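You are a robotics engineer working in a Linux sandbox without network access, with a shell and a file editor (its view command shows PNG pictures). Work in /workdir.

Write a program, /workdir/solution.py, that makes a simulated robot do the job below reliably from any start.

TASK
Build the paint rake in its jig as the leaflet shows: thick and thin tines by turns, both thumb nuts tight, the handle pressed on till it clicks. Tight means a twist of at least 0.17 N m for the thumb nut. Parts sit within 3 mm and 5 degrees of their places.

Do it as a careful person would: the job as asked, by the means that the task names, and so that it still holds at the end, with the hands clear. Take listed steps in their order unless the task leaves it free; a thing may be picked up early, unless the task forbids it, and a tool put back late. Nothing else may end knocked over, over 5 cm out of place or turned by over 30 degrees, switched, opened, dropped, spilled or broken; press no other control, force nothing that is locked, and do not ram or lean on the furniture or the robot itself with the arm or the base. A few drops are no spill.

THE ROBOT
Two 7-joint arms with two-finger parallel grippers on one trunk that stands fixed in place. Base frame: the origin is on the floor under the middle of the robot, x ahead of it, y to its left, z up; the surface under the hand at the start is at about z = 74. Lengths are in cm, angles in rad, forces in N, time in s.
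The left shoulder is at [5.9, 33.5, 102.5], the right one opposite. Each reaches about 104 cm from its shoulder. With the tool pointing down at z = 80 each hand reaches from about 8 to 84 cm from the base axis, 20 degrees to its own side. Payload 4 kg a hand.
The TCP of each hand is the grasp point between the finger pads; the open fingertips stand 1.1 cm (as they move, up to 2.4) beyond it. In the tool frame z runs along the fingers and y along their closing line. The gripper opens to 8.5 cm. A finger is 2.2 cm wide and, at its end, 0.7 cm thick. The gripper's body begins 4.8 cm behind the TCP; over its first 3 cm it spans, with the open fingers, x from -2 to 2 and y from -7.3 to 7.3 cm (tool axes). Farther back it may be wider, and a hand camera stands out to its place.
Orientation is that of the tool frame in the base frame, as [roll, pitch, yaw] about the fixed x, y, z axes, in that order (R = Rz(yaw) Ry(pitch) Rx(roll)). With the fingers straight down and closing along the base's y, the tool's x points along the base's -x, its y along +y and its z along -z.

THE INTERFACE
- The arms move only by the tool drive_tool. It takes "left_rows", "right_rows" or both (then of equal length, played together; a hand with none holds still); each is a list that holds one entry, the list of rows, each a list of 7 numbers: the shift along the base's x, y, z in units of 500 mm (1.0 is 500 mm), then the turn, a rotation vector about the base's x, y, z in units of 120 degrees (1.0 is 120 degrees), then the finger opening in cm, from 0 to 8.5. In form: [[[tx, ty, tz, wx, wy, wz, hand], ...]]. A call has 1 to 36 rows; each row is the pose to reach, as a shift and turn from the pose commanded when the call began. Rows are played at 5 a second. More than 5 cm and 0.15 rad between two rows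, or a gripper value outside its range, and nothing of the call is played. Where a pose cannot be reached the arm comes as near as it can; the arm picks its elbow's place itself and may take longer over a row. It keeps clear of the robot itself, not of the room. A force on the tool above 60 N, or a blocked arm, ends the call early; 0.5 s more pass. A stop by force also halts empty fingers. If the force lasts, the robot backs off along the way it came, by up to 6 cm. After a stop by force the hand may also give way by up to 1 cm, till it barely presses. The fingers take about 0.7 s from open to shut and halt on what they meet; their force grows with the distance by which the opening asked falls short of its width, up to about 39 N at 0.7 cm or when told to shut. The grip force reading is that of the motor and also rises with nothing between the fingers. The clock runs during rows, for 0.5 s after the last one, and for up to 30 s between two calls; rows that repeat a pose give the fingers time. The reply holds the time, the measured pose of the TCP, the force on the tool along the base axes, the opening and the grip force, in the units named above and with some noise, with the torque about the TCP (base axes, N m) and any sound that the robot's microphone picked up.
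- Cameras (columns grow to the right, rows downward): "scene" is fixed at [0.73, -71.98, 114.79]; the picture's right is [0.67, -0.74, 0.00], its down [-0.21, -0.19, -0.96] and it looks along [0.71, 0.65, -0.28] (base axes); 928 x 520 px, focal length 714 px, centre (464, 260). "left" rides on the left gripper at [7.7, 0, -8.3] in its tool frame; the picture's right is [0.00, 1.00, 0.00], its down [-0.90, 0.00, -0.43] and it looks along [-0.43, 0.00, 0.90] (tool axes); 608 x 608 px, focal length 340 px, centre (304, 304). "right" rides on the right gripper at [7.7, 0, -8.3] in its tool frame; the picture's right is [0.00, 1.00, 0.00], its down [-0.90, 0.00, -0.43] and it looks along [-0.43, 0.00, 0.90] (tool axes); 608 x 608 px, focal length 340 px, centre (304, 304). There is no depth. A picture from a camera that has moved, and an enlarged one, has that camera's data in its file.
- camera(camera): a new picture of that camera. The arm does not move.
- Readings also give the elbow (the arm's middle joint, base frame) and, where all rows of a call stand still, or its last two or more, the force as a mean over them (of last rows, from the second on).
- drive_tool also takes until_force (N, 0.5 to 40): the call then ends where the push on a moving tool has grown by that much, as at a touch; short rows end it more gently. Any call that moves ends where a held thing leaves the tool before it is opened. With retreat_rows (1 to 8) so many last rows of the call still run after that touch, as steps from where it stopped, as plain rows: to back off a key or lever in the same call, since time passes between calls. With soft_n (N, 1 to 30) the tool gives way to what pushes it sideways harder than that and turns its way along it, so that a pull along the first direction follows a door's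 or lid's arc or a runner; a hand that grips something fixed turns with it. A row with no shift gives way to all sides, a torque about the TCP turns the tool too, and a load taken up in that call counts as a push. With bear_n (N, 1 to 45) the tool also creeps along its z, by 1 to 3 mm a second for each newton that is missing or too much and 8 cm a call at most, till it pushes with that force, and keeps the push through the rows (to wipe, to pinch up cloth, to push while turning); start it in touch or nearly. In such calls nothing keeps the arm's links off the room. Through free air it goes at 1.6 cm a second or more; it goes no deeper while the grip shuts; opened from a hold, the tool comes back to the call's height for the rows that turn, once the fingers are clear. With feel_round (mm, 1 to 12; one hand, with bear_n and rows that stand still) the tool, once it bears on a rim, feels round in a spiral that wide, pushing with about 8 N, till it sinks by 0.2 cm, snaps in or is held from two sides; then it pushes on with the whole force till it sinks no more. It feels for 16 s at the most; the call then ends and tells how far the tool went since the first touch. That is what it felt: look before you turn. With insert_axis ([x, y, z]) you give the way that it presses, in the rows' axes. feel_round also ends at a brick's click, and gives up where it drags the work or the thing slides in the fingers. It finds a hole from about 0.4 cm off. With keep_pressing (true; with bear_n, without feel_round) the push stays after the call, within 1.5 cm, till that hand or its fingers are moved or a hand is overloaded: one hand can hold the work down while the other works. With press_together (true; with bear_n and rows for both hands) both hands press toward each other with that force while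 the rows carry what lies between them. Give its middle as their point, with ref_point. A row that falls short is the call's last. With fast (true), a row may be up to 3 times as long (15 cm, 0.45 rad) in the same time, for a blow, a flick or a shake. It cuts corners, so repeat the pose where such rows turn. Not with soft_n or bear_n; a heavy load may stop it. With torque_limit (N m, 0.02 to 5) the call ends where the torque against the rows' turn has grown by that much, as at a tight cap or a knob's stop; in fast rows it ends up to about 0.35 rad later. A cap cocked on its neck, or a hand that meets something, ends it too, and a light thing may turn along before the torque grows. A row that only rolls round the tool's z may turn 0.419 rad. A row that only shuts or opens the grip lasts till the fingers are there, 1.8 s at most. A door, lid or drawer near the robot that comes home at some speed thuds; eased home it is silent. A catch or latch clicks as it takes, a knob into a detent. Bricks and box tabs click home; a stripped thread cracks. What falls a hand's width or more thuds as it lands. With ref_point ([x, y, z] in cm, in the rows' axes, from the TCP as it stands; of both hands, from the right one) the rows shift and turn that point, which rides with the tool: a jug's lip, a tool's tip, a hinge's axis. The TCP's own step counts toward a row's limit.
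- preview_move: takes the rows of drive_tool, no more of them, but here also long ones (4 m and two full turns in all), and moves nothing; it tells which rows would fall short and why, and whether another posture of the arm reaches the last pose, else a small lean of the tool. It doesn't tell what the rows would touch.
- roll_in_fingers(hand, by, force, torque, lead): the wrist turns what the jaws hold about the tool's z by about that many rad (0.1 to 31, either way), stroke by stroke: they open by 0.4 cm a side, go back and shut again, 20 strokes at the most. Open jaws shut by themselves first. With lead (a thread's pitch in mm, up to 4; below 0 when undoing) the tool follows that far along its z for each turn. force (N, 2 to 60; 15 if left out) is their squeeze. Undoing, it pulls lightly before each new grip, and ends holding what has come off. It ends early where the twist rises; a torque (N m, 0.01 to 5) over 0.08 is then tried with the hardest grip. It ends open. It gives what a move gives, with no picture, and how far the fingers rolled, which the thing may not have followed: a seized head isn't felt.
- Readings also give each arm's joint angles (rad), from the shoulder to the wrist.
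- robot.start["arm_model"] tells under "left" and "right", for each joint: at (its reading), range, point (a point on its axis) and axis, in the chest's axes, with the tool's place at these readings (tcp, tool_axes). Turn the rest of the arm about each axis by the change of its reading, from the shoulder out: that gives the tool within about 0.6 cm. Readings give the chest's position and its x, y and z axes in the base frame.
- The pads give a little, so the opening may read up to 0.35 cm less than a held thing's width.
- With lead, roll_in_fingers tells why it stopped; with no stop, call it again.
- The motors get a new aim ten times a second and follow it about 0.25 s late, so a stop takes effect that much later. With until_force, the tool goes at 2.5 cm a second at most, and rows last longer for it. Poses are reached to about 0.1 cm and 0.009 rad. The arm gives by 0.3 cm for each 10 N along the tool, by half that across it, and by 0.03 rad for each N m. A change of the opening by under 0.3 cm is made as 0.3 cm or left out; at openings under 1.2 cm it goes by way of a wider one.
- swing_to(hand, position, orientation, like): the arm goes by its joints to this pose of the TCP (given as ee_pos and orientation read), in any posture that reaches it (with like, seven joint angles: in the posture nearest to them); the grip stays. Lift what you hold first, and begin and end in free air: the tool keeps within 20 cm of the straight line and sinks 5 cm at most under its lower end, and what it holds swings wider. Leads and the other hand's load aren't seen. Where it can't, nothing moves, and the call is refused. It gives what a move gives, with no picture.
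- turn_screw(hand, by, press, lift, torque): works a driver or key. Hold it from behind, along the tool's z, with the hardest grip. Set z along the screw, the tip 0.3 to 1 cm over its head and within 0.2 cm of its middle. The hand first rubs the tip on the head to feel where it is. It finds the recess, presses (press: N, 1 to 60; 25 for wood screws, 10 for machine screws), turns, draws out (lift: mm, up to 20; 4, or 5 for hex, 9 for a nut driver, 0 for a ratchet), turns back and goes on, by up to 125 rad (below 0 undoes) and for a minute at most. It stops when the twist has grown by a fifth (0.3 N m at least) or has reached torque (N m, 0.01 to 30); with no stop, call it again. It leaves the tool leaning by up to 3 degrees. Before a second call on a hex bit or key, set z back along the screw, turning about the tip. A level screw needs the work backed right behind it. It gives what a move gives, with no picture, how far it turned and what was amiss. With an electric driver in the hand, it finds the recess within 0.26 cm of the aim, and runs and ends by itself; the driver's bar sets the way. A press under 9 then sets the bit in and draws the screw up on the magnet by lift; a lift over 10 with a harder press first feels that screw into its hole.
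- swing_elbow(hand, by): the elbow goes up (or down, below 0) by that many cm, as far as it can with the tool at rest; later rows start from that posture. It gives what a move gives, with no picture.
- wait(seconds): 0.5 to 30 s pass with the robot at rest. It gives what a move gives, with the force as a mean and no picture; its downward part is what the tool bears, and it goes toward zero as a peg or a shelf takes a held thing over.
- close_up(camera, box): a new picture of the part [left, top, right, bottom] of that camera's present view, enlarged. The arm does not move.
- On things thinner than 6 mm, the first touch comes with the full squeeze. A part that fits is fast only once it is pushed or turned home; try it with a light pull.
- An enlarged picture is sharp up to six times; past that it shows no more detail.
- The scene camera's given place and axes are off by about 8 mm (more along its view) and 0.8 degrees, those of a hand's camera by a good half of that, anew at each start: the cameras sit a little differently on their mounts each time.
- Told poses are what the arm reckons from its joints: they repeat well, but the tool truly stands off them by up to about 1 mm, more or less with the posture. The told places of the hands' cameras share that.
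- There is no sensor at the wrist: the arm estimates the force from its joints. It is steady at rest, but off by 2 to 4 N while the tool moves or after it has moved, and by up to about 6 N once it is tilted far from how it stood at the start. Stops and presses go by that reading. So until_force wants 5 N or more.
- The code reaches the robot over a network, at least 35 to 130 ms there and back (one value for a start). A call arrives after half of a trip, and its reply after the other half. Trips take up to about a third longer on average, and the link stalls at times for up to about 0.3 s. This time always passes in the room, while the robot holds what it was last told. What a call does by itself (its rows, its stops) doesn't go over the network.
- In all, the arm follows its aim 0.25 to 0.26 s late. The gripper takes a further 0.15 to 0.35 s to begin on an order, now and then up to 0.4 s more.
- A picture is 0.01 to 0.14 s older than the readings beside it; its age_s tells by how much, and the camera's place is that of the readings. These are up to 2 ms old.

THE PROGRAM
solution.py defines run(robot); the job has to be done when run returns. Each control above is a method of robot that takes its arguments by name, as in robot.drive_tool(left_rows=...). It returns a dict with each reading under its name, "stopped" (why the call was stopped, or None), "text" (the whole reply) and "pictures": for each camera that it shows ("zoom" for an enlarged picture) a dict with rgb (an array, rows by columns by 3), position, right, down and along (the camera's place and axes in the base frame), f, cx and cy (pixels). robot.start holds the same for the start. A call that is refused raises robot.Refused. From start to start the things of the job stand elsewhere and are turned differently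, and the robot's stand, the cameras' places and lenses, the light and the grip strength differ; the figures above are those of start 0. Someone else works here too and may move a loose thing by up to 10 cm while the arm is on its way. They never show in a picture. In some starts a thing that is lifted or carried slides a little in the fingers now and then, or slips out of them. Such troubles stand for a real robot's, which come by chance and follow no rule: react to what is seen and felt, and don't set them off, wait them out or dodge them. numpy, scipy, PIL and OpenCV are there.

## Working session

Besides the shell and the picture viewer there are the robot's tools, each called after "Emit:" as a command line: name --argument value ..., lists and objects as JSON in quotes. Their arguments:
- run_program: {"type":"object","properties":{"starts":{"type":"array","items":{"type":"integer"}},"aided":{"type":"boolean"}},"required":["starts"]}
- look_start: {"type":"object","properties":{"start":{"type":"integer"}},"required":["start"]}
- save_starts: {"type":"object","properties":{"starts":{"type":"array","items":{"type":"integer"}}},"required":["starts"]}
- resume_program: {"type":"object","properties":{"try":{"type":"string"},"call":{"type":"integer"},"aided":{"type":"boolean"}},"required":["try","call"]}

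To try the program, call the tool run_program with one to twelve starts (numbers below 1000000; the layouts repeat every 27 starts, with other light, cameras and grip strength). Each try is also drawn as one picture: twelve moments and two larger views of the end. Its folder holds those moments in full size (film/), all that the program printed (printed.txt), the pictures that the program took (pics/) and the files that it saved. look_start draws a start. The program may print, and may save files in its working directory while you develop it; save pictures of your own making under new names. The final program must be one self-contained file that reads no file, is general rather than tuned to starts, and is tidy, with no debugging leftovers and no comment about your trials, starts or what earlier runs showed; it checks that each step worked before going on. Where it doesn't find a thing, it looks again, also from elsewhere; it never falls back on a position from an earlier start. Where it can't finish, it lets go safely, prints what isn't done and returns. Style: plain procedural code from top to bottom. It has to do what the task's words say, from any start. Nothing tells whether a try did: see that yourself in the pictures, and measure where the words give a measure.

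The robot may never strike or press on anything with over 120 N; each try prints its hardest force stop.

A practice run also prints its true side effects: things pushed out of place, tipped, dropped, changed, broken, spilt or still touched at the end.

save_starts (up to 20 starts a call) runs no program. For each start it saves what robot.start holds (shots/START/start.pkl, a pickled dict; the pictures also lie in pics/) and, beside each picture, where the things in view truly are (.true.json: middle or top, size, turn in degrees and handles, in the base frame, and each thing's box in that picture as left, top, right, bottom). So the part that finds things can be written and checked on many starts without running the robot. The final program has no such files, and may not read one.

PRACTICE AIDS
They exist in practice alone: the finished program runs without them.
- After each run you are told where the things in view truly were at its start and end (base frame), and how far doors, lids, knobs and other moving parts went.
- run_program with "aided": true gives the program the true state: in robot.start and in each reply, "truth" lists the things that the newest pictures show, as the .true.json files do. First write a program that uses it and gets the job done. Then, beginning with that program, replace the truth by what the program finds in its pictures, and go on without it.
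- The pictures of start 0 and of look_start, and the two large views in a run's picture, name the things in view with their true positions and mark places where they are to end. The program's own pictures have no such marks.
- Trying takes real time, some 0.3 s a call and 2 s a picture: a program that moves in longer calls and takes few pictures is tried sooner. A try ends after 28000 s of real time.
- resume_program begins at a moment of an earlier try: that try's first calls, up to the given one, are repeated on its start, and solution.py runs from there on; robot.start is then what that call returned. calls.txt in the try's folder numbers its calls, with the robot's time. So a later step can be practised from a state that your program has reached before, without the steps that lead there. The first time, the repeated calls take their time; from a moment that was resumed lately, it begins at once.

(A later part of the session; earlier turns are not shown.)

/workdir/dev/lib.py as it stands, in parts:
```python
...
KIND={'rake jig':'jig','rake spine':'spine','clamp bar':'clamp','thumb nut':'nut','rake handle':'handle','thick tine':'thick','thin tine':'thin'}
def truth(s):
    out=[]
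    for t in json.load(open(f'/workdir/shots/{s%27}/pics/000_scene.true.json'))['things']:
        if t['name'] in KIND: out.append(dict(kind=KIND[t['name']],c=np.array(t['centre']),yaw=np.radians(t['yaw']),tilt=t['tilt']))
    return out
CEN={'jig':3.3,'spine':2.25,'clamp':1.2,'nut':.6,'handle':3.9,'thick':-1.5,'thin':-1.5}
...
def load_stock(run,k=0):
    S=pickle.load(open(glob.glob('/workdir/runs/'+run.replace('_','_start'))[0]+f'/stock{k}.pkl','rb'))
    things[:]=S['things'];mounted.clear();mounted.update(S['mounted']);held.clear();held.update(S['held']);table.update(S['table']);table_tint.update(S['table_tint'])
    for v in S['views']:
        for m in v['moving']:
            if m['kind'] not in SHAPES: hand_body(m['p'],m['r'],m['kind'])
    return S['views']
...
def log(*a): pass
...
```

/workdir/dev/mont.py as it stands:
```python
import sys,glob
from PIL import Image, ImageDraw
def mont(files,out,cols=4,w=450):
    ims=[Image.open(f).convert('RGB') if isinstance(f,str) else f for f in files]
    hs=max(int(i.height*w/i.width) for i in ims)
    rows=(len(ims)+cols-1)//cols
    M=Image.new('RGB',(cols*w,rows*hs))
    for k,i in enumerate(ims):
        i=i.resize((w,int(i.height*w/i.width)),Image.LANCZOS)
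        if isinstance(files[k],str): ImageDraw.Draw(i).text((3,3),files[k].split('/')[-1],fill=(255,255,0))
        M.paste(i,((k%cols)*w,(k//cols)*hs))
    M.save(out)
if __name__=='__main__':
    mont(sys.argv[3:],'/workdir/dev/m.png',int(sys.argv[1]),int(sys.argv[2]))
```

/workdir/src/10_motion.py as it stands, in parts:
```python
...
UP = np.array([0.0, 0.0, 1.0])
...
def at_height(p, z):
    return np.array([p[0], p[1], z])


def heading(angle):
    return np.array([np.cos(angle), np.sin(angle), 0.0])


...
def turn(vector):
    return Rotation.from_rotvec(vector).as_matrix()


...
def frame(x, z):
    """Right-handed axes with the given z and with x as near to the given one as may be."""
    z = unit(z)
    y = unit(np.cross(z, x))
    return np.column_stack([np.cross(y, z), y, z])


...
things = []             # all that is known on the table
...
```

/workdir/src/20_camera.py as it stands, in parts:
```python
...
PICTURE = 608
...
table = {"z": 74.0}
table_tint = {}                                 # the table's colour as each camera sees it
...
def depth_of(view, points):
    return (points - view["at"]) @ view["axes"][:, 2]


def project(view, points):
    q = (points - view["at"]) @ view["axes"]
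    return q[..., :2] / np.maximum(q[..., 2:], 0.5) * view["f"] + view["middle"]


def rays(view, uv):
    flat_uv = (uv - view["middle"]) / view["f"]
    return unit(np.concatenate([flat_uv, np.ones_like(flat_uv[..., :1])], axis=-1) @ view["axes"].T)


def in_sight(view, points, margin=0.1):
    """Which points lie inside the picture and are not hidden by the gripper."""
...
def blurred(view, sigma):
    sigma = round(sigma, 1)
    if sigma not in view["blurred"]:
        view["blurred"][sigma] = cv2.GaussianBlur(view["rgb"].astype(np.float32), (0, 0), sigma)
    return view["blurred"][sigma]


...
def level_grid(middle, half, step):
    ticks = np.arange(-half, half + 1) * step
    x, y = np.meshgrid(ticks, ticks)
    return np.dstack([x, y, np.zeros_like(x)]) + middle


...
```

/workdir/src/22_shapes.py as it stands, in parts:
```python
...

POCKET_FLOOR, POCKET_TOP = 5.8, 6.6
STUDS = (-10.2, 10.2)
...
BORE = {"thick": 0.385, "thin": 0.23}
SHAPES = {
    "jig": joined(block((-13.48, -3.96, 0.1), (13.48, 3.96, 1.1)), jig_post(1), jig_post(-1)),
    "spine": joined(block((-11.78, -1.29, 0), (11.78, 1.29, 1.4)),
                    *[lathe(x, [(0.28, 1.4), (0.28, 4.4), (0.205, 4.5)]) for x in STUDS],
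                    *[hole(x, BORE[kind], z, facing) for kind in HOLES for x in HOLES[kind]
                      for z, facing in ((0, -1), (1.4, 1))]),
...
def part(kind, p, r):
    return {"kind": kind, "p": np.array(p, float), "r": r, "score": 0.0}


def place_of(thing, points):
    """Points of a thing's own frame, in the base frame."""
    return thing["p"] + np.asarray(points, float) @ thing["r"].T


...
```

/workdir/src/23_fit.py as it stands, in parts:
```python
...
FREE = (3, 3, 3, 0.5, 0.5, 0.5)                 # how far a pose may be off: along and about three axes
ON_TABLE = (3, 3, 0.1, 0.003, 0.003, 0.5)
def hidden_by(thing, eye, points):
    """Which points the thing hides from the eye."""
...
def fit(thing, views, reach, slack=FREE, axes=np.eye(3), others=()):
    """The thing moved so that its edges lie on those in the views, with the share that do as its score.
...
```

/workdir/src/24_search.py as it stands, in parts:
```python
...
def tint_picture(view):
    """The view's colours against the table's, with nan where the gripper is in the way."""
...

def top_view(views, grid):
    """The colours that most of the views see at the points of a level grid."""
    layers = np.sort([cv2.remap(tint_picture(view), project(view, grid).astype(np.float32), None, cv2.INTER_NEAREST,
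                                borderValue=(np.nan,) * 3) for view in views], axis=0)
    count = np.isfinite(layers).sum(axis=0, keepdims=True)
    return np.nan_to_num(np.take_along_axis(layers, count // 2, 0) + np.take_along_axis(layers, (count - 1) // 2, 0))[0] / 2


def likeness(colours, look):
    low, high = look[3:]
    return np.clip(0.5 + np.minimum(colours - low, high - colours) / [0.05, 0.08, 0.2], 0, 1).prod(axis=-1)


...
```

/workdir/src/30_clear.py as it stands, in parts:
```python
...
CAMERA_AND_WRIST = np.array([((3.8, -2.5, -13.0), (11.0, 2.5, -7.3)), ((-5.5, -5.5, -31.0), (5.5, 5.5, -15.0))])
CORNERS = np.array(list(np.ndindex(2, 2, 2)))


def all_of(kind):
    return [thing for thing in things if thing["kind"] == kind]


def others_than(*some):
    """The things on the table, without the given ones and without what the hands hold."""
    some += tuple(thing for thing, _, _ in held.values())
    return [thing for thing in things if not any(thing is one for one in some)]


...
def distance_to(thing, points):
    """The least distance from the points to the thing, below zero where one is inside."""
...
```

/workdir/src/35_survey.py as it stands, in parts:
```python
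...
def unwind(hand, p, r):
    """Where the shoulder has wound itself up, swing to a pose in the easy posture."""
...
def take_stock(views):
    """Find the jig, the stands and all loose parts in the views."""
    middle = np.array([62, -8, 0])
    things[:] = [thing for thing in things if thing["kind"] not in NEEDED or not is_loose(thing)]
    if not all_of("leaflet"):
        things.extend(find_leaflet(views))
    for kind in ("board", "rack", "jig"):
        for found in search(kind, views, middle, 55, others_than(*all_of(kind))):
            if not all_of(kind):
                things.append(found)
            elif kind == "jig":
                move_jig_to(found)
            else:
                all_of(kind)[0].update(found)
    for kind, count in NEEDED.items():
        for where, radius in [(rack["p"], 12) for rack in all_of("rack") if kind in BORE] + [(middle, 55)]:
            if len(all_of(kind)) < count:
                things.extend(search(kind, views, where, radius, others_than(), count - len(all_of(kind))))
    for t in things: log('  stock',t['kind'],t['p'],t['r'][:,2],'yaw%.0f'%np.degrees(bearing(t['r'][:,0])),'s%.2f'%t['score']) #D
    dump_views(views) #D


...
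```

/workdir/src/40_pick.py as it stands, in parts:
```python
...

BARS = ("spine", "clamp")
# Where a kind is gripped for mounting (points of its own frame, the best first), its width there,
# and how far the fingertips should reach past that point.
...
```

```bash
cd /workdir && for s in 38 3; do grep -E "left|swing" runs/026_start$s/elbow.txt; cat runs/026_start$s/log.txt | cut -c1-400; done; python3 - <<'EOF'
import pickle,numpy as np
np.set_printoptions(precision=1,suppress=True,linewidth=200)
for s in range(27):
    S=pickle.load(open(f'/workdir/shots/{s}/start.pkl','rb'))
    if max(np.abs(S[h+'_joint angles'])[[0,2]].max() for h in ('left','right'))>1.4: print(s,*[np.array(S[h+k]) for h in ('left','right') for k in ('_ee_pos','_joint angles')])
EOF
```

```text
swing 8 left [ 42.  40. 102.] z [-0.  0. -1.] elbow [ 13.  36. 144.] sw 2 tw -1.75 [-0.3  0.2 -0.1  1.7  0.   1.2  1.7]
drive 8 left [ 42.  40. 102.] z [ 0.  0. -1.] elbow [ 13.  35. 144.] sw 1 tw -1.75 [-0.3  0.2 -0.1  1.8  0.   1.2  1.8]
drive 39 left [ 64.  31. 101.] z [-0. -0. -1.] elbow [ 33.  36. 135.] sw 12 tw -2.41 [-0.1  0.7 -0.3  1.   0.2  1.5  2.3]
drive 41 left [52. 17. 95.] z [ 0.  0. -1.] elbow [ 26.  28. 139.] sw 4 tw -1.22 [ 0.3  0.5 -0.1  1.5  0.1  1.1  1.2]
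drive 43 left [ 52.  14. 101.] z [ 0.2 -0.3 -0.9] elbow [ 19.  32. 142.] sw 3 tw -0.77 [ 0.1  0.3 -0.1  1.7 -0.3  0.9  0.9]
drive 46 left [ 55.  26. 100.] z [ 0.4 -0.  -0.9] elbow [ 16.  30. 143.] sw -3 tw 0.18 [ 0.4  0.2  0.2  1.8  0.   0.7 -0.2]
drive 49 left [54. 19. 93.] z [ 0. -0. -1.] elbow [ 26.  22. 138.] sw -13 tw 1.34 [ 0.5  0.6  0.4  1.5 -0.2  1.1 -1.1]
drive 51 left [52. 17. 97.] z [ 0.3 -0.2 -0.9] elbow [ 16.  25. 142.] sw -11 tw 2.22 [ 0.7  0.3  0.6  1.9 -0.4  0.7 -1.8]
drive 55 left [54. 23. 96.] z [ 0.1  0.4 -0.9] elbow [ 23.  19. 138.] sw -14 tw 1.00 [ 0.7  0.5  0.5  1.5  0.2  1.1 -1. ]
drive 58 left [50. 14. 95.] z [-0.2 -0.  -1. ] elbow [ 30.  25. 136.] sw -0 tw -0.02 [ 0.3  0.6  0.   1.3 -0.1  1.4  0.1]
drive 61 left [56. 19. 98.] z [ 0.4  0.2 -0.9] elbow [ 21.  27. 141.] sw 4 tw -1.48 [ 0.4  0.4 -0.1  1.7  0.5  0.9  1.1]
drive 63 left [ 42.  40. 102.] z [-0.  0. -1.] elbow [ 13.  35. 144.] sw 1 tw -1.75 [-0.2  0.2 -0.   1.8  0.   1.2  1.8]
  call swing_to {'hand': 'left', 'position': [42, 40, 102], 'like': [-0.3, 0.3, -0.1, 1.7, 0.0, 1.2, 1.8], 'orientation': [3.141592653589793, 0.0, -1.5707963267948966]} t 7.6 left [ 42.05  40.   102.01] F [-1.1  1.4 -1.5] op 8.52  []
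swing 7 left [ 42.  40. 102.] z [ 0. -0. -1.] elbow [ 13.  35. 144.] sw 1 tw -1.75 [-0.2  0.2 -0.   1.8  0.   1.2  1.8]
drive 8 left [ 42.  40. 102.] z [-0. -0. -1.] elbow [ 13.  35. 144.] sw 1 tw -1.75 [-0.2  0.2 -0.   1.8  0.   1.2  1.8]
drive 41 left [ 64.  32. 101.] z [-0.  0. -1.] elbow [ 33.  36. 135.] sw 13 tw -2.41 [-0.1  0.7 -0.3  1.   0.2  1.5  2.3]
drive 43 left [52. 17. 95.] z [ 0.  0. -1.] elbow [ 26.  29. 139.] sw 5 tw -1.22 [ 0.2  0.5 -0.1  1.5  0.1  1.1  1.2]
drive 45 left [ 52.  14. 101.] z [ 0.2 -0.3 -0.9] elbow [ 19.  32. 142.] sw 4 tw -0.78 [ 0.1  0.3 -0.1  1.7 -0.3  0.9  0.9]
drive 48 left [ 55.  26. 100.] z [ 0.4  0.  -0.9] elbow [ 16.  30. 143.] sw -3 tw 0.18 [ 0.3  0.2  0.2  1.8  0.   0.7 -0.2]
drive 50 left [54. 19. 93.] z [ 0.  0. -1.] elbow [ 26.  22. 138.] sw -13 tw 1.34 [ 0.5  0.6  0.4  1.5 -0.2  1.1 -1.1]
drive 53 left [52. 17. 97.] z [ 0.3 -0.2 -0.9] elbow [ 16.  25. 143.] sw -11 tw 2.22 [ 0.7  0.3  0.6  1.9 -0.4  0.7 -1.8]
drive 56 left [54. 23. 96.] z [ 0.1  0.4 -0.9] elbow [ 23.  19. 138.] sw -13 tw 1.00 [ 0.7  0.5  0.4  1.5  0.2  1.1 -1. ]
drive 59 left [50. 14. 95.] z [-0.2 -0.  -1. ] elbow [ 30.  25. 136.] sw -0 tw -0.02 [ 0.3  0.6  0.   1.3 -0.1  1.4  0.1]
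drive 63 left [56. 19. 98.] z [ 0.4  0.2 -0.9] elbow [ 21.  27. 141.] sw 4 tw -1.48 [ 0.4  0.4 -0.1  1.7  0.5  0.9  1.1]
drive 65 left [ 42.  40. 102.] z [ 0. -0. -1.] elbow [ 13.  35. 144.] sw 1 tw -1.75 [-0.2  0.2 -0.   1.8  0.   1.2  1.8]
  call swing_to {'hand': 'left', 'position': [42, 40, 102], 'like': [-0.3, 0.3, -0.1, 1.7, 0.0, 1.2, 1.8], 'orientation': [3.141592653589793, 0.0, -1.5707963267948966]} t 6.9 left [ 42.02  40.02 102.04] F [0.2 0.  1. ] op 8.51  []
1 [ 40.6  21.6 109.9] [-0.7  0.5 -1.5  1.5  0.5  1.6  2.3] [ 42.6 -17.2 109.4] [-0.2  0.3 -0.8  1.4  0.2  1.5  2.5]
3 [ 43.2  33.  109.6] [ 2.1 -0.7  1.3  1.6  0.7  1.7  2.4] [ 44.6 -11.4 104.2] [ 0.1  0.4 -0.6  1.5  0.2  1.4  2.4]
19 [ 50.9  36.6 102.9] [-0.8  0.8 -1.5  1.4  0.8  1.6  2.5] [ 52.4 -14.1 101.9] [ 0.   0.6 -0.7  1.3  0.3  1.4  2.5]
```

```bash
cd /workdir
cat >> dev/lib.py <<'EOF'
def load_drop(s):
    run=f'/workdir/runs/024_start{s}'; k=len(glob.glob(run+'/stock*.pkl'))-1
    views=load_stock(f'024_{s}',k)
    T=[dict(kind=KIND[t['name']],c=np.array(t['centre']),yaw=np.radians(t['yaw']),tilt=t['tilt']) for t in pickle.load(open(run+'/truth.pkl','rb')) if t['name'] in KIND]
    U=[]
    for t in T:
        if not any(u['kind']==t['kind'] and np.linalg.norm(u['c']-t['c'])<0.5 for u in U): U.append(t)
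    return views,U
def crops(views,c,n=3,half=4.5,size=200):
    out=[]
    vs=[v for v in views if in_sight(v,c[None],0.5)[0]]
    for v in sorted(vs,key=lambda v:np.linalg.norm(v['at']-c))[:n]:
        uv=project(v,c); h=half*v['f']/depth_of(v,c); s=size/2/h
        out.append(Image.fromarray(cv2.warpAffine(v['rgb'],np.array([[s,0,size/2-s*uv[0]],[0,s,size/2-s*uv[1]]]),(size,size),flags=cv2.INTER_CUBIC)))
    return out+[Image.new('RGB',(size,size))]*(n-len(out))
EOF
cat > dev/d1.py <<'EOF'
exec(open('/workdir/dev/lib.py').read())
ims=[]
for s in (33,35,37,38):
    views,T=load_drop(s)
    for t in T:
        if t['kind'] in BORE and t['tilt']>20:
            print(s,t['kind'],t['c'],t['tilt'])
            if t['kind']=='thin' or s==38: ims+=crops(views,t['c'],4,size=160)
mont(ims,'/workdir/dev/m.png',8,160)
EOF
python3 dev/d1.py
```

```text
33 thin [68.1 25.2 79.5] 82
33 thick [51.4 13.6 74.5] 85
33 thin [58.8  7.8 74.4] 82
33 thick [55.6 12.3 74.5] 85
33 thin [49.8 -9.2 74.4] 82
33 thick [58.  12.3 74.5] 85
35 thin [64.8 27.4 79.5] 82
35 thick [56.2 16.  74.5] 85
35 thin [59.6 10.7 74.4] 82
35 thick [53.6 17.9 74.5] 85
35 thick [49.9  8.8 74.5] 85
37 thick [54.7 12.7 74.5] 85
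37 thin [57.5 18.3 74.4] 82
37 thick [52.3 27.2 74.5] 85
37 thick [46.6 14.6 74.5] 85
37 thin [55.8 42.9 75. ] 69
37 thin [63.4 23.1 74.4] 82
38 thin [58.6 33.3 79.5] 82
38 thick [49.7 34.8 74.8] 96
38 thick [47.1 13.  75.7] 85
38 thin [55.5 14.8 75.1] 65
38 thick [46.9  1.  74.5] 85
```

View /workdir/dev/m.png

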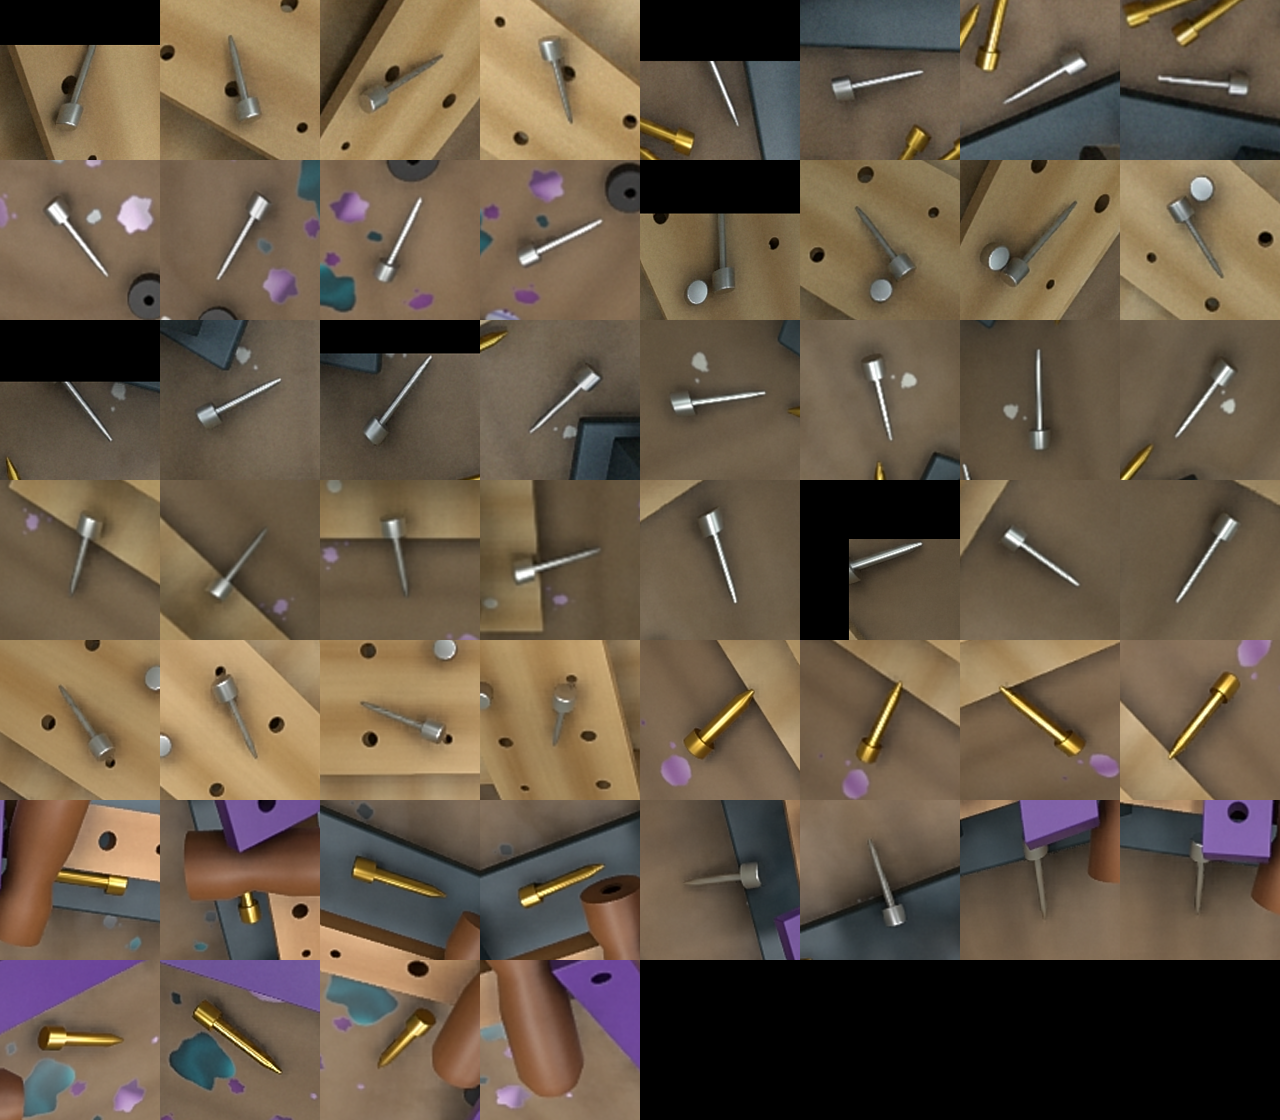

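```bash
cd /workdir && python3 - <<'EOF'
def sub(f,a,b,n=1):
    s=open(f).read(); assert a in s,(f,a); open(f,'w').write(s.replace(a,b) if n==0 else s.replace(a,b,n))
s=open('src/24_search.py').read()
i=s.index('def top_view'); j=s.index('def likeness')
s=s[:i]+'''def top_view(views, grid, others):
    """The colours that most of the views see at the points of a level grid, looking past the other things."""
    height, layers = grid[0, 0, 2], []
    boxes = [place_of(other, low + CORNERS * (high - low)) for other in others for low, high, _ in SHAPES[other["kind"]]["solids"]]
    boxes = [np.maximum(box, [-np.inf, -np.inf, height]) for box in boxes if box[:, 2].max() > height + 0.3]
    for view in views:
        colours = tint_picture(view).copy()
        for box in boxes:
            if depth_of(view, box).min() > 3:
                cv2.fillConvexPoly(colours, cv2.convexHull(project(view, box).round().astype(np.int32)), (np.nan,) * 3)
        layers.append(cv2.remap(colours, project(view, grid).astype(np.float32), None, cv2.INTER_NEAREST,
                                borderValue=(np.nan,) * 3))
    layers = np.sort(layers, axis=0)
    count = np.isfinite(layers).sum(axis=0, keepdims=True)
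    return np.nan_to_num(np.take_along_axis(layers, count // 2, 0) + np.take_along_axis(layers, (count - 1) // 2, 0))[0] / 2


'''+s[j:]
open('src/24_search.py','w').write(s)
sub('src/30_clear.py','CORNERS = np.array(list(np.ndindex(2, 2, 2)))\n','')
sub('src/22_shapes.py','POCKET_FLOOR, POCKET_TOP =','CORNERS = np.array(list(np.ndindex(2, 2, 2)))\nPOCKET_FLOOR, POCKET_TOP =')
EOF
cat > dev/d2.py <<'EOF'
exec(open('/workdir/dev/lib.py').read())
ims=[]
for s in (33,35,37,38):
    views,T=load_drop(s)
    print(s,[(t['kind'],t['c'].tolist(),t['tilt']) for t in T if t['kind'] in ('nut','handle','clamp')])
    for t in T:
        if t['kind'] in BORE and t['tilt']>20 and (t['kind']=='thin' or s==38):
            row=[]
            for dz in (0,-0.5):
                g=level_grid(t['c']+UP*dz,20,0.2); c=top_view(views,g,things)
                im=np.exp(np.dstack([c[...,2]+2*c[...,0]/3*2+c[...,1]/3*2,c[...,2]-c[...,0]/3*2+c[...,1]/3*2,c[...,2]-c[...,0]/3*2-2*c[...,1]/3*2]))*100
                ims.append(Image.fromarray(im.clip(0,255).astype(np.uint8)).resize((160,160),0))
                if dz==0:
                    d=np.hypot(*(g-t['c'])[...,:2].transpose(2,0,1)); print(s,t['kind'],t['c'],'mid',c[20,20],'bg',np.median(c[(d>1)&(d<2)],axis=0))
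mont(ims,'/workdir/dev/m.png',8,160)
EOF
time python3 dev/d2.py
```

```text
33 [('clamp', [65.9, -29.0, 76.2], 90), ('nut', [63.6, -4.0, 74.6], 0), ('nut', [48.3, -14.0, 74.6], 0), ('handle', [58.6, -19.2, 75.4], 91)]
33 thin [68.1 25.2 79.5] mid [-0.12 -0.1  -0.01] bg [0.01 0.13 0.22]
33 thin [58.8  7.8 74.4] mid [-0.16 -0.22  0.53] bg [-0.03 -0.06 -0.12]
33 thin [49.8 -9.2 74.4] mid [-0.16 -0.22  0.62] bg [-0.01 -0.03  0.1 ]
35 [('clamp', [67.9, -32.9, 76.1], 0), ('nut', [70.9, -24.1, 75.5], 0), ('nut', [62.1, -10.7, 74.6], 180), ('handle', [64.1, -8.1, 75.4], 91)]
35 thin [64.8 27.4 79.5] mid [-0.11 -0.06  0.02] bg [0.02 0.14 0.16]
35 thin [59.6 10.7 74.4] mid [-0.14 -0.19  0.38] bg [-0.02 -0.04 -0.08]
37 [('clamp', [60.0, -12.1, 77.3], 0), ('nut', [74.9, 16.6, 74.6], 180), ('nut', [60.4, -12.4, 75.5], 0), ('handle', [47.5, -10.9, 75.4], 91)]
37 thin [57.5 18.3 74.4] mid [-0.14 -0.2   0.49] bg [-0.02 -0.03 -0.04]
37 thin [55.8 42.9 75. ] mid [-0.13 -0.17  0.21] bg [ 0.01  0.03 -0.16]
37 thin [63.4 23.1 74.4] mid [-0.13 -0.18  0.31] bg [-0.    0.   -0.09]
38 [('clamp', [52.5, 1.9, 78.2], 158), ('nut', [58.7, 5.3, 75.8], 0), ('nut', [52.0, -1.9, 74.6], 0), ('handle', [50.2, 10.9, 82.4], 80)]
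38 thin [58.6 33.3 79.5] mid [-0.09 -0.05 -0.01] bg [0.01 0.14 0.16]
38 thick [49.7 34.8 74.8] mid [-0.07  0.18  0.44] bg [ 0.01  0.03 -0.17]
38 thick [47.1 13.  75.7] mid [ 0.09  0.84 -0.53] bg [-0.23 -0.25 -0.28]
38 thin [55.5 14.8 75.1] mid [-0.11 -0.1  -0.03] bg [-0.03 -0.04 -0.33]
38 thick [46.9  1.  74.5] mid [ 0.06  0.47 -0.18] bg [-0.   -0.02 -0.08]
real	0m4.061s
user	0m4.035s
sys	0m0.204s
```

View /workdir/dev/m.png

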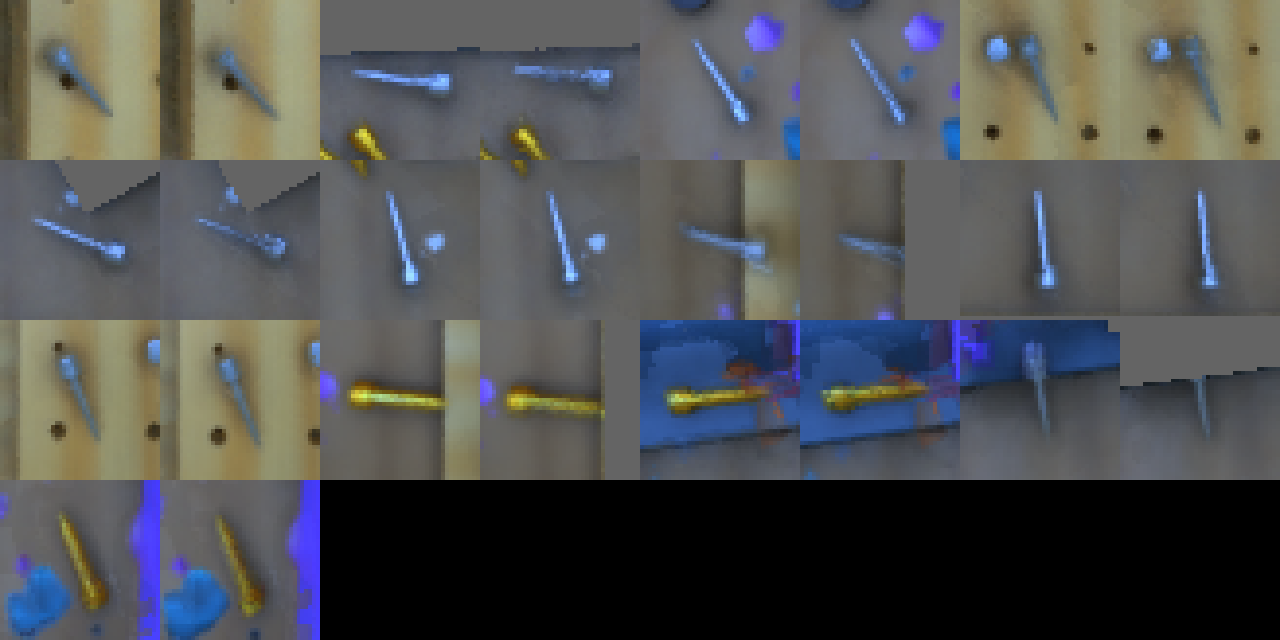

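```bash
cd /workdir && cp src/24_search.py dev/24_search_old.txt && cat > src/24_search.py <<'EOF'


# ---------------------------------------------------------------- finding things by colour and outline

# The bounds of each kind's colour against the table's: log red/green, log green/blue, log brightness.
COLOURS = {
    "jig": ((-9, -0.9, -9), (-0.27, -0.15, 0.3)),
    "board": ((-0.09, -0.02, 0.13), (0.05, 0.3, 9)),
    "rack": ((-0.09, -0.02, 0.13), (0.07, 0.4, 9)),
    "leaflet": ((-0.3, -0.35, 0.1), (-0.1, -0.1, 9)),
    "spine": ((0.045, 0.05, -0.9), (0.35, 0.6, 9)),
    "clamp": ((-0.07, -9, -9), (9, -0.5, 9)),
    "handle": ((0.1, -0.03, -1.2), (0.6, 0.7, 0.05)),
    "nut": ((-0.32, -0.37, -9), (0.08, 0.25, -0.3)),
    "thick": ((-0.15, 0.28, -1.3), (0.3, 9, 9)),
    "thin": ((-0.3, -0.35, -0.7), (-0.06, -0.02, 9)),
}
# How each kind may show from above, the usual way first: length, width, and heights over the table.
ANY_HEIGHT = (0.5, 1.5, 2.7, 4.1, 5.6, 6.8, 8.0, 9.4, 10.8)
FOOTPRINTS = {
    "jig": [(27, 8, [1.0])],
    "board": [(26, 20, [0.9])],
    "rack": [(22, 17, [0.9])],
    "leaflet": [(42, 3, [1.0])],
    "spine": [(23.6, 2.4, [1.6]), (23.6, 2.4, ANY_HEIGHT[1:7])],
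    "clamp": [(23.6, 2.4, [1.4]), (23.6, 2.4, ANY_HEIGHT[1:])],
    "handle": [(7.8, 2.6, [2.0]), (7.8, 2.6, ANY_HEIGHT[1:]), (2.4, 2.4, [7.5, 8.5, 17.0])],
    "nut": [(2.4, 2.4, [1.5]), (2.4, 2.4, ANY_HEIGHT[1:])],
    "thick": [(1.2, 1.2, [6.1, 8.2]), (4.6, 0.6, ANY_HEIGHT[:7])],
    "thin": [(1.2, 1.2, [6.1, 8.2]), (4.6, 0.4, ANY_HEIGHT[:7])],
}
STANDS = ("board", "rack", "jig")
BARS = ("spine", "clamp")
MIDDLE = {"spine": 0.7, "clamp": 0.5, "nut": 0.6, "handle": 3.9, "thick": -1.5, "thin": -1.5}
CELL = 0.25
GOOD_FIT, SURE_FIT = 0.5, 0.68


def tint(colour):
    red, green, blue = np.moveaxis(np.log(colour + 4), -1, 0)
    return np.stack([red - green, green - blue, (red + green + blue) / 3], axis=-1)


def tint_picture(view):
    """The view's colours against the table's, with nan where the gripper is in the way."""
    if "tint" not in view:
        colours = tint(blurred(view, 1.0)) - table_tint[view["hand"]]
        pixels = np.dstack(np.meshgrid(*[np.arange(1.5, PICTURE, 4)] * 2))
        colours[~in_sight(view, view["at"] + 30 * rays(view, pixels)).repeat(4, axis=0).repeat(4, axis=1)] = np.nan
        bare = colours[np.hypot(colours[..., 0], colours[..., 1]) < 0.04]
        view["tint"] = (colours - [0, 0, np.median(bare[:, 2]) if len(bare) > 5000 else 0]).astype(np.float32)
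    return view["tint"]


def top_view(views, grid, others):
    """The colours that most of the views see at the points of a level grid, looking past the other things."""
    height, layers = grid[0, 0, 2], []
    for view in views:
        colours = tint_picture(view).copy()
        for other in others + view["moving"][1:]:
            for low, high, _ in SHAPES[other["kind"]]["solids"]:
                box = place_of(other, low + CORNERS * (high - low))
                if box[:, 2].max() > height + 0.6 and depth_of(view, box).min() > 3:
                    box[:, 2] = np.maximum(box[:, 2], height)
                    cv2.fillConvexPoly(colours, cv2.convexHull(project(view, box).astype(np.int32)), (np.nan,) * 3)
        layers.append(cv2.remap(colours, project(view, grid).astype(np.float32), None, cv2.INTER_NEAREST,
                                borderValue=(np.nan,) * 3))
    layers = np.sort(layers, axis=0)
    count = np.isfinite(layers).sum(axis=0, keepdims=True)
    return np.nan_to_num(np.take_along_axis(layers, count // 2, 0) + np.take_along_axis(layers, (count - 1) // 2, 0))[0] / 2


def likeness(colours, kind):
    low, high = np.float32(COLOURS[kind])
    return np.clip(0.5 + np.minimum(colours - low, high - colours) / np.float32([0.05, 0.08, 0.2]), 0, 1).prod(axis=-1)


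def ridges(colours, yaw):
    """From 0 to 1, how far each point of a top view differs in the same way from both sides of a line."""
    u, v = np.round(heading(yaw + np.pi / 2)[:2] / CELL).astype(int)
    both = (colours - np.roll(colours, (v, u), (0, 1))) * (colours - np.roll(colours, (-v, -u), (0, 1)))
    return np.sqrt(np.clip(both @ np.float32([1, 1, 0.1]) / 0.12 ** 2, 0, 1))


def colour_share(thing, views, others):
    """How much of the thing, as the views show it, has its kind's colour."""
    low, high, _ = SHAPES[thing["kind"]]["solids"][-1 if thing["kind"] in BORE else 0]
    points = place_of(thing, low + np.random.default_rng(0).uniform(0.2, 0.8, (40, 3)) * (high - low))
    shares = []
    for view in views:
        seen = in_sight(view, points, 0.4)
        for other in others:
            seen &= ~hidden_by(other, view["at"], points)
        u, v = project(view, points[seen]).round().astype(int).T
        shares += list(likeness(tint_picture(view)[v, u], thing["kind"]))
    return np.nansum(shares) / (len(shares) + 5)


def spots_at(kind, colours, grid, length, width):
    """Where a top view has a patch of the kind's colour and of that size, as (score, place, bearing)."""
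    like = likeness(colours, kind)
    border = 1.0 if length < 5 else 1.5
    offsets = level_grid(np.zeros(3), int((np.hypot(length, width) / 2 + 2 * border) / CELL), CELL)
    yaws = np.arange(0, np.pi, min(1.2 / length, 0.16)) if length > width else [0.0]
    scores = []
    for yaw in yaws:
        u, v = abs(offsets @ heading(yaw)), abs(offsets @ heading(yaw + np.pi / 2))
        outside = np.maximum(u - length / 2, v - width / 2) if length > width else np.hypot(u, v) - width / 2
        inner, ring = outside < 0, (outside > 0.3) & (outside < 0.3 + border)
        scores.append(cv2.filter2D(like * ridges(colours, yaw) if width < 1 else like, -1,
                                   inner / inner.sum() - ring / ring.sum(), borderType=cv2.BORDER_CONSTANT))
    score, yaw = np.max(scores, axis=0), np.take(yaws, np.argmax(scores, axis=0))
    peaks = (score == ndimage.maximum_filter(score, int(min(width, 6) / CELL) + 4)) & (score > 0.2)
    return list(zip(score[peaks], grid[peaks], yaw[peaks]))


def spots(kind, views, middle, radius, others, footprint):
    """Places and bearings where the kind may be, the likeliest first. A high one needs something to rest on."""
    length, width, heights = footprint
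    found, kept = [], []
    for height in heights:
        grid = level_grid(at_height(middle, table["z"] + height), int(radius / CELL), CELL)
        found += spots_at(kind, top_view(views, grid, others), grid, length, width)
    for _, point, yaw in sorted(found, key=lambda spot: -spot[0])[:80]:
        rests = point[2] < table["z"] + 3 or any(
            distance_to(other, point[None]) < (9 if kind == "handle" else length / 2 + 1.5) for other in others)
        if rests and all(np.linalg.norm((point - other) * [1, 1, 0.6]) > max(1.0, length / 12) for other, _ in kept):
            kept.append((point, yaw))
    return kept


def resting_poses(kind, point, yaw, footprint):
    """The ways in which a part with that footprint may rest at the point."""
    length, width, heights = footprint
    level = turn(UP * yaw)
    if kind in STANDS:
        return [part(kind, at_height(point, table["z"]), level)]
    if kind in BARS:
        turns = [level @ turn([0, pitch, 0]) @ turn([roll, 0, 0]) for pitch in ((0, 0.3, -0.3) if len(heights) > 1 else [0])
                 for roll in (0, 1.57, -1.57, 1.9, -1.9, 2.4, -2.4, np.pi)]
    elif kind == "nut":
        turns = [level] + [turn(heading(a) * tilt) for tilt, step in ((0.7, 1.05), (1.57, 0.8)) for a in np.arange(0, 3.1 / tilt * 1.4, step)]
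    elif length > width:
        turns = [frame(UP, end * heading(yaw) + rise * UP) for rise in ((0.13, 0.45, -0.2) if kind in BORE else (0, 0.4, -0.4))
                 for end in (1, -1)]
    else:
        return [part(kind, point - UP * (1.0 if kind in BORE else 7.6), level)]
    return [part(kind, point - min(width / 8, 0.3) * UP - MIDDLE[kind] * r[:, 2], r) for r in turns]


def middle_of(thing):
    return place_of(thing, UP * MIDDLE.get(thing["kind"], 0))


def best_fit(kind, views, point, yaw, footprint, others):
    """The part as it fits the views best near a spot."""
    slack = ON_TABLE if kind in STANDS else (3, 3, 0.3, 0.02, 0.02, 0.5) if footprint[0] < 2 else FREE
    views = [view for view in views if in_sight(view, point + level_grid(np.zeros(3), 1, footprint[0] / 3)).any()]
    views = sorted(views, key=lambda view: np.linalg.norm(view["at"] - point))[:10]
    fits = []
    for guess in resting_poses(kind, point, yaw, footprint):
        fits.append(fit(guess, views, 2.4 if kind in STANDS else 0.6 if footprint[0] < 5 else 1.2, slack, others=others))
        if len(fits) % {"nut": 1, "spine": 8, "clamp": 8}.get(kind, 2) == 0 and max(one["score"] for one in fits) > SURE_FIT + 0.06:
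            break
    best = fit(max(fits, key=lambda one: one["score"]), views, 0.5, slack, others=others)
    if DEBUG: print('   ',kind,point,round(yaw,2),np.array([f['score'] for f in fits]),round(best['score'],2),round(colour_share(best,views,others),2),middle_of(best)) #D
    return best if colour_share(best, views, others) > 0.35 else dict(best, score=0.0)


def search(kind, views, middle, radius, others, count=1):
    """The best fitting things of a kind within the radius, at most count of them."""
    found = []
    for footprint in FOOTPRINTS[kind]:
        for point, yaw in spots(kind, views, middle, radius, others, footprint)[:count + 4]:
            sure = [thing for thing in found if thing["score"] > SURE_FIT]
            if len(sure) < count and all(distance_to(thing, point[None]) > 0.3 for thing in sure):
                near = [other for other in others + sure if np.linalg.norm(other["p"] - point) < 30]
                found.append(best_fit(kind, views, point, yaw, footprint, near))
        if sum(thing["score"] > SURE_FIT for thing in found) >= count:
            break
    kept = []
    for thing in sorted(found, key=lambda thing: -thing["score"]):
        if thing["score"] > GOOD_FIT and all(distance_to(other, middle_of(thing)[None]) > 0.3
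                                             for other in kept + others if other["kind"] in MIDDLE and (other["kind"] == kind or kind not in BORE)):
            kept.append(thing)
    return kept[:count]


def find_leaflet(views):
    """The leaflet, which leans back from the long white line of its foot."""
    for point, yaw in spots("leaflet", views, np.array([75, 0, 0]), 45, [], FOOTPRINTS["leaflet"][0]):
        if abs(np.cos(yaw)) < 0.6:
            level = turn(UP * (yaw - np.pi))
            return [part("leaflet", at_height(point - 1.5 * level[:, 1], table["z"]), level @ turn([-0.3, 0, 0]))]
    return []
DEBUG=0 #D
EOF
python3 - <<'EOF'
def sub(f,a,b,n=1):
    s=open(f).read(); assert a in s,(f,a); open(f,'w').write(s.replace(a,b) if n==0 else s.replace(a,b,n))
sub('/workdir/src/40_pick.py','BARS = ("spine", "clamp")\n','')
sub('/workdir/src/35_survey.py','''        for where, radius in [(rack["p"], 12) for rack in all_of("rack") if kind in BORE] + [(middle, 55)]:
            if len(all_of(kind)) < count:
                things.extend(search(kind, views, where, radius, others_than(), count - len(all_of(kind))))
''','''        if len(all_of(kind)) < count:
            things.extend(search(kind, views, middle, 55, others_than(), count - len(all_of(kind))))
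''')
sub('/workdir/src/35_survey.py','middle = np.array([62, -8, 0])','middle = np.array([62, -3, 0])')
sub('/workdir/src/35_survey.py','for kind in ("board", "rack", "jig"):','for kind in STANDS:')
EOF
cat > dev/d3.py <<'EOF'
exec(open('/workdir/dev/lib.py').read())
DEBUG=len(sys.argv)>2
for s in eval(sys.argv[1]):
    views,T=load_drop(s)
    t0=time.time(); take_stock(views); print(s,'time %.0f'%(time.time()-t0))
    left=[t for t in things if t['kind'] in MIDDLE]
    for t in T:
        if t['kind']=='jig': continue
        m=min([x for x in left if x['kind']==t['kind']],key=lambda x:np.linalg.norm(place_of(x,UP*CEN[x['kind']])-t['c']),default=None)
        d=None if m is None else place_of(m,UP*CEN[m['kind']])-t['c']
        if m is None or np.linalg.norm(d)>1.5: print('  MISSED',t['kind'],t['c'],t['tilt']); continue
        left[:]=[x for x in left if x is not m]
        print('  ',t['kind'],t['c'],d,'tilt',t['tilt'],round(np.degrees(np.arccos(m['r'][2,2]))),'s%.2f'%m['score'])
    for x in left: print('  FALSE',x['kind'],x['p'],x['score'])
    pickle.dump(dict(things=things,mounted=mounted,table=table),open(f'/workdir/dev/scene{s}.pkl','wb'))
EOF
(python3 dev/d3.py 33,35 > dev/o1.txt &  python3 dev/d3.py 37,38 > dev/o2.txt; wait); cat dev/o1.txt dev/o2.txt
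```

```text
33 time 45
   spine [53.1  2.5 82. ] [ 0.1  -0.01  0.07] tilt 0 0 s0.83
   thick [60.3  2.3 79.7] [0.18 0.02 0.1 ] tilt 0 1 s0.85
  MISSED thin [68.1 25.2 79.5] 82
   thick [51.4 13.6 74.5] [0.09 0.01 0.04] tilt 85 86 s0.81
   thin [58.8  7.8 74.4] [ 0.1   0.15 -0.13] tilt 82 80 s0.61
   thick [55.6 12.3 74.5] [0.1  0.   0.05] tilt 85 86 s0.80
   thin [49.8 -9.2 74.4] [ 0.01 -0.03 -0.1 ] tilt 82 82 s0.64
   thick [58.  12.3 74.5] [0.07 0.03 0.07] tilt 85 85 s0.80
   clamp [ 65.9 -29.   76.2] [ 0.06 -0.02 -0.1 ] tilt 90 90 s0.67
   nut [63.6 -4.  74.6] [ 0.1   0.06 -0.02] tilt 0 2 s0.81
   nut [ 48.3 -14.   74.6] [ 0.03 -0.03  0.  ] tilt 0 3 s0.84
   handle [ 58.6 -19.2  75.4] [ 0.04  0.01 -0.15] tilt 91 91 s0.87
  FALSE thin [66.84 23.94 79.27] 0.6705951336886826
35 time 28
   spine [56.8 -4.4 82. ] [ 0.1  -0.1   0.09] tilt 0 0 s0.73
   thick [ 53.2 -10.6  79.7] [ 0.1  -0.17  0.04] tilt 0 1 s0.85
  MISSED thin [64.8 27.4 79.5] 82
  MISSED thick [56.2 16.  74.5] 85
   thin [59.6 10.7 74.4] [-0.03  0.06  0.19] tilt 82 81 s0.58
   thick [53.6 17.9 74.5] [-0.02  0.05  0.09] tilt 85 85 s0.80
   thin [62.5 25.8 77.6] [0.01 0.   0.05] tilt 0 1 s0.77
   thick [49.9  8.8 74.5] [ 0.   -0.   -0.02] tilt 85 85 s0.80
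   clamp [ 67.9 -32.9  76.1] [-0.13  0.05 -1.46] tilt 0 178 s0.82
   nut [ 70.9 -24.1  75.5] [-0.06 -0.   -0.11] tilt 0 2 s0.77
   nut [ 62.1 -10.7  74.6] [-0.01  0.01 -0.11] tilt 180 7 s0.74
   handle [64.1 -8.1 75.4] [-0.05  0.12 -0.22] tilt 91 90 s0.73
37 time 32
   spine [51.1  2.3 82. ] [ 0.12 -0.05  0.14] tilt 0 0 s0.86
   thick [45.6 -2.4 79.7] [ 0.09  0.03 -0.01] tilt 0 1 s0.85
   thick [54.7 12.7 74.5] [0.03 0.07 0.  ] tilt 85 84 s0.78
   thin [57.5 18.3 74.4] [ 0.28 -0.1   0.2 ] tilt 82 78 s0.61
   thick [52.3 27.2 74.5] [ 0.04  0.05 -0.02] tilt 85 85 s0.88
   clamp [ 60.  -12.1  77.3] [ 0.05  0.04 -1.42] tilt 0 178 s0.82
   nut [74.9 16.6 74.6] [ 0.04 -0.    0.06] tilt 180 2 s0.84
  MISSED nut [ 60.4 -12.4  75.5] 0
   handle [ 47.5 -10.9  75.4] [ 0.03  0.08 -0.03] tilt 91 91 s0.85
   thick [46.6 14.6 74.5] [0.09 0.02 0.  ] tilt 85 86 s0.78
  MISSED thin [55.8 42.9 75. ] 69
   thin [63.4 23.1 74.4] [ 0.2  -0.02  0.06] tilt 82 83 s0.59
  FALSE nut [ 81.45 -38.75  76.48] 0.5683032652338791
38 time 53
   spine [49.5 10.5 82. ] [-0.06 -0.1   0.21] tilt 0 0 s0.85
   thick [56.6  9.5 79.7] [ 0.04 -0.07  0.19] tilt 0 1 s0.85
  MISSED thin [58.6 33.3 79.5] 82
   thick [49.7 34.8 74.8] [ 0.03 -0.05 -0.01] tilt 96 95 s0.72
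   thin [62.5 30.8 77.6] [-0.02 -0.11  0.01] tilt 0 0 s0.67
   thick [47.1 13.  75.7] [ 0.06 -0.11  0.02] tilt 85 85 s0.79
  MISSED thin [55.5 14.8 75.1] 65
   thick [46.9  1.  74.5] [ 0.02 -0.15  0.08] tilt 85 84 s0.79
   clamp [52.5  1.9 78.2] [ 0.01 -0.44  0.79] tilt 158 162 s0.53
   nut [58.7  5.3 75.8] [ 0.03 -0.09  0.11] tilt 0 0 s0.81
  MISSED nut [52.  -1.9 74.6] 0
   handle [50.2 10.9 82.4] [ 0.01 -0.05  0.1 ] tilt 80 80 s0.82
  FALSE nut [ 77.07 -43.62  75.6 ] 0.5671291033148551
  FALSE thin [ 66.62 -49.94  74.34] 0.642781871295004
  FALSE thin [57.99 31.38 79.32] 0.5970723055650033
```

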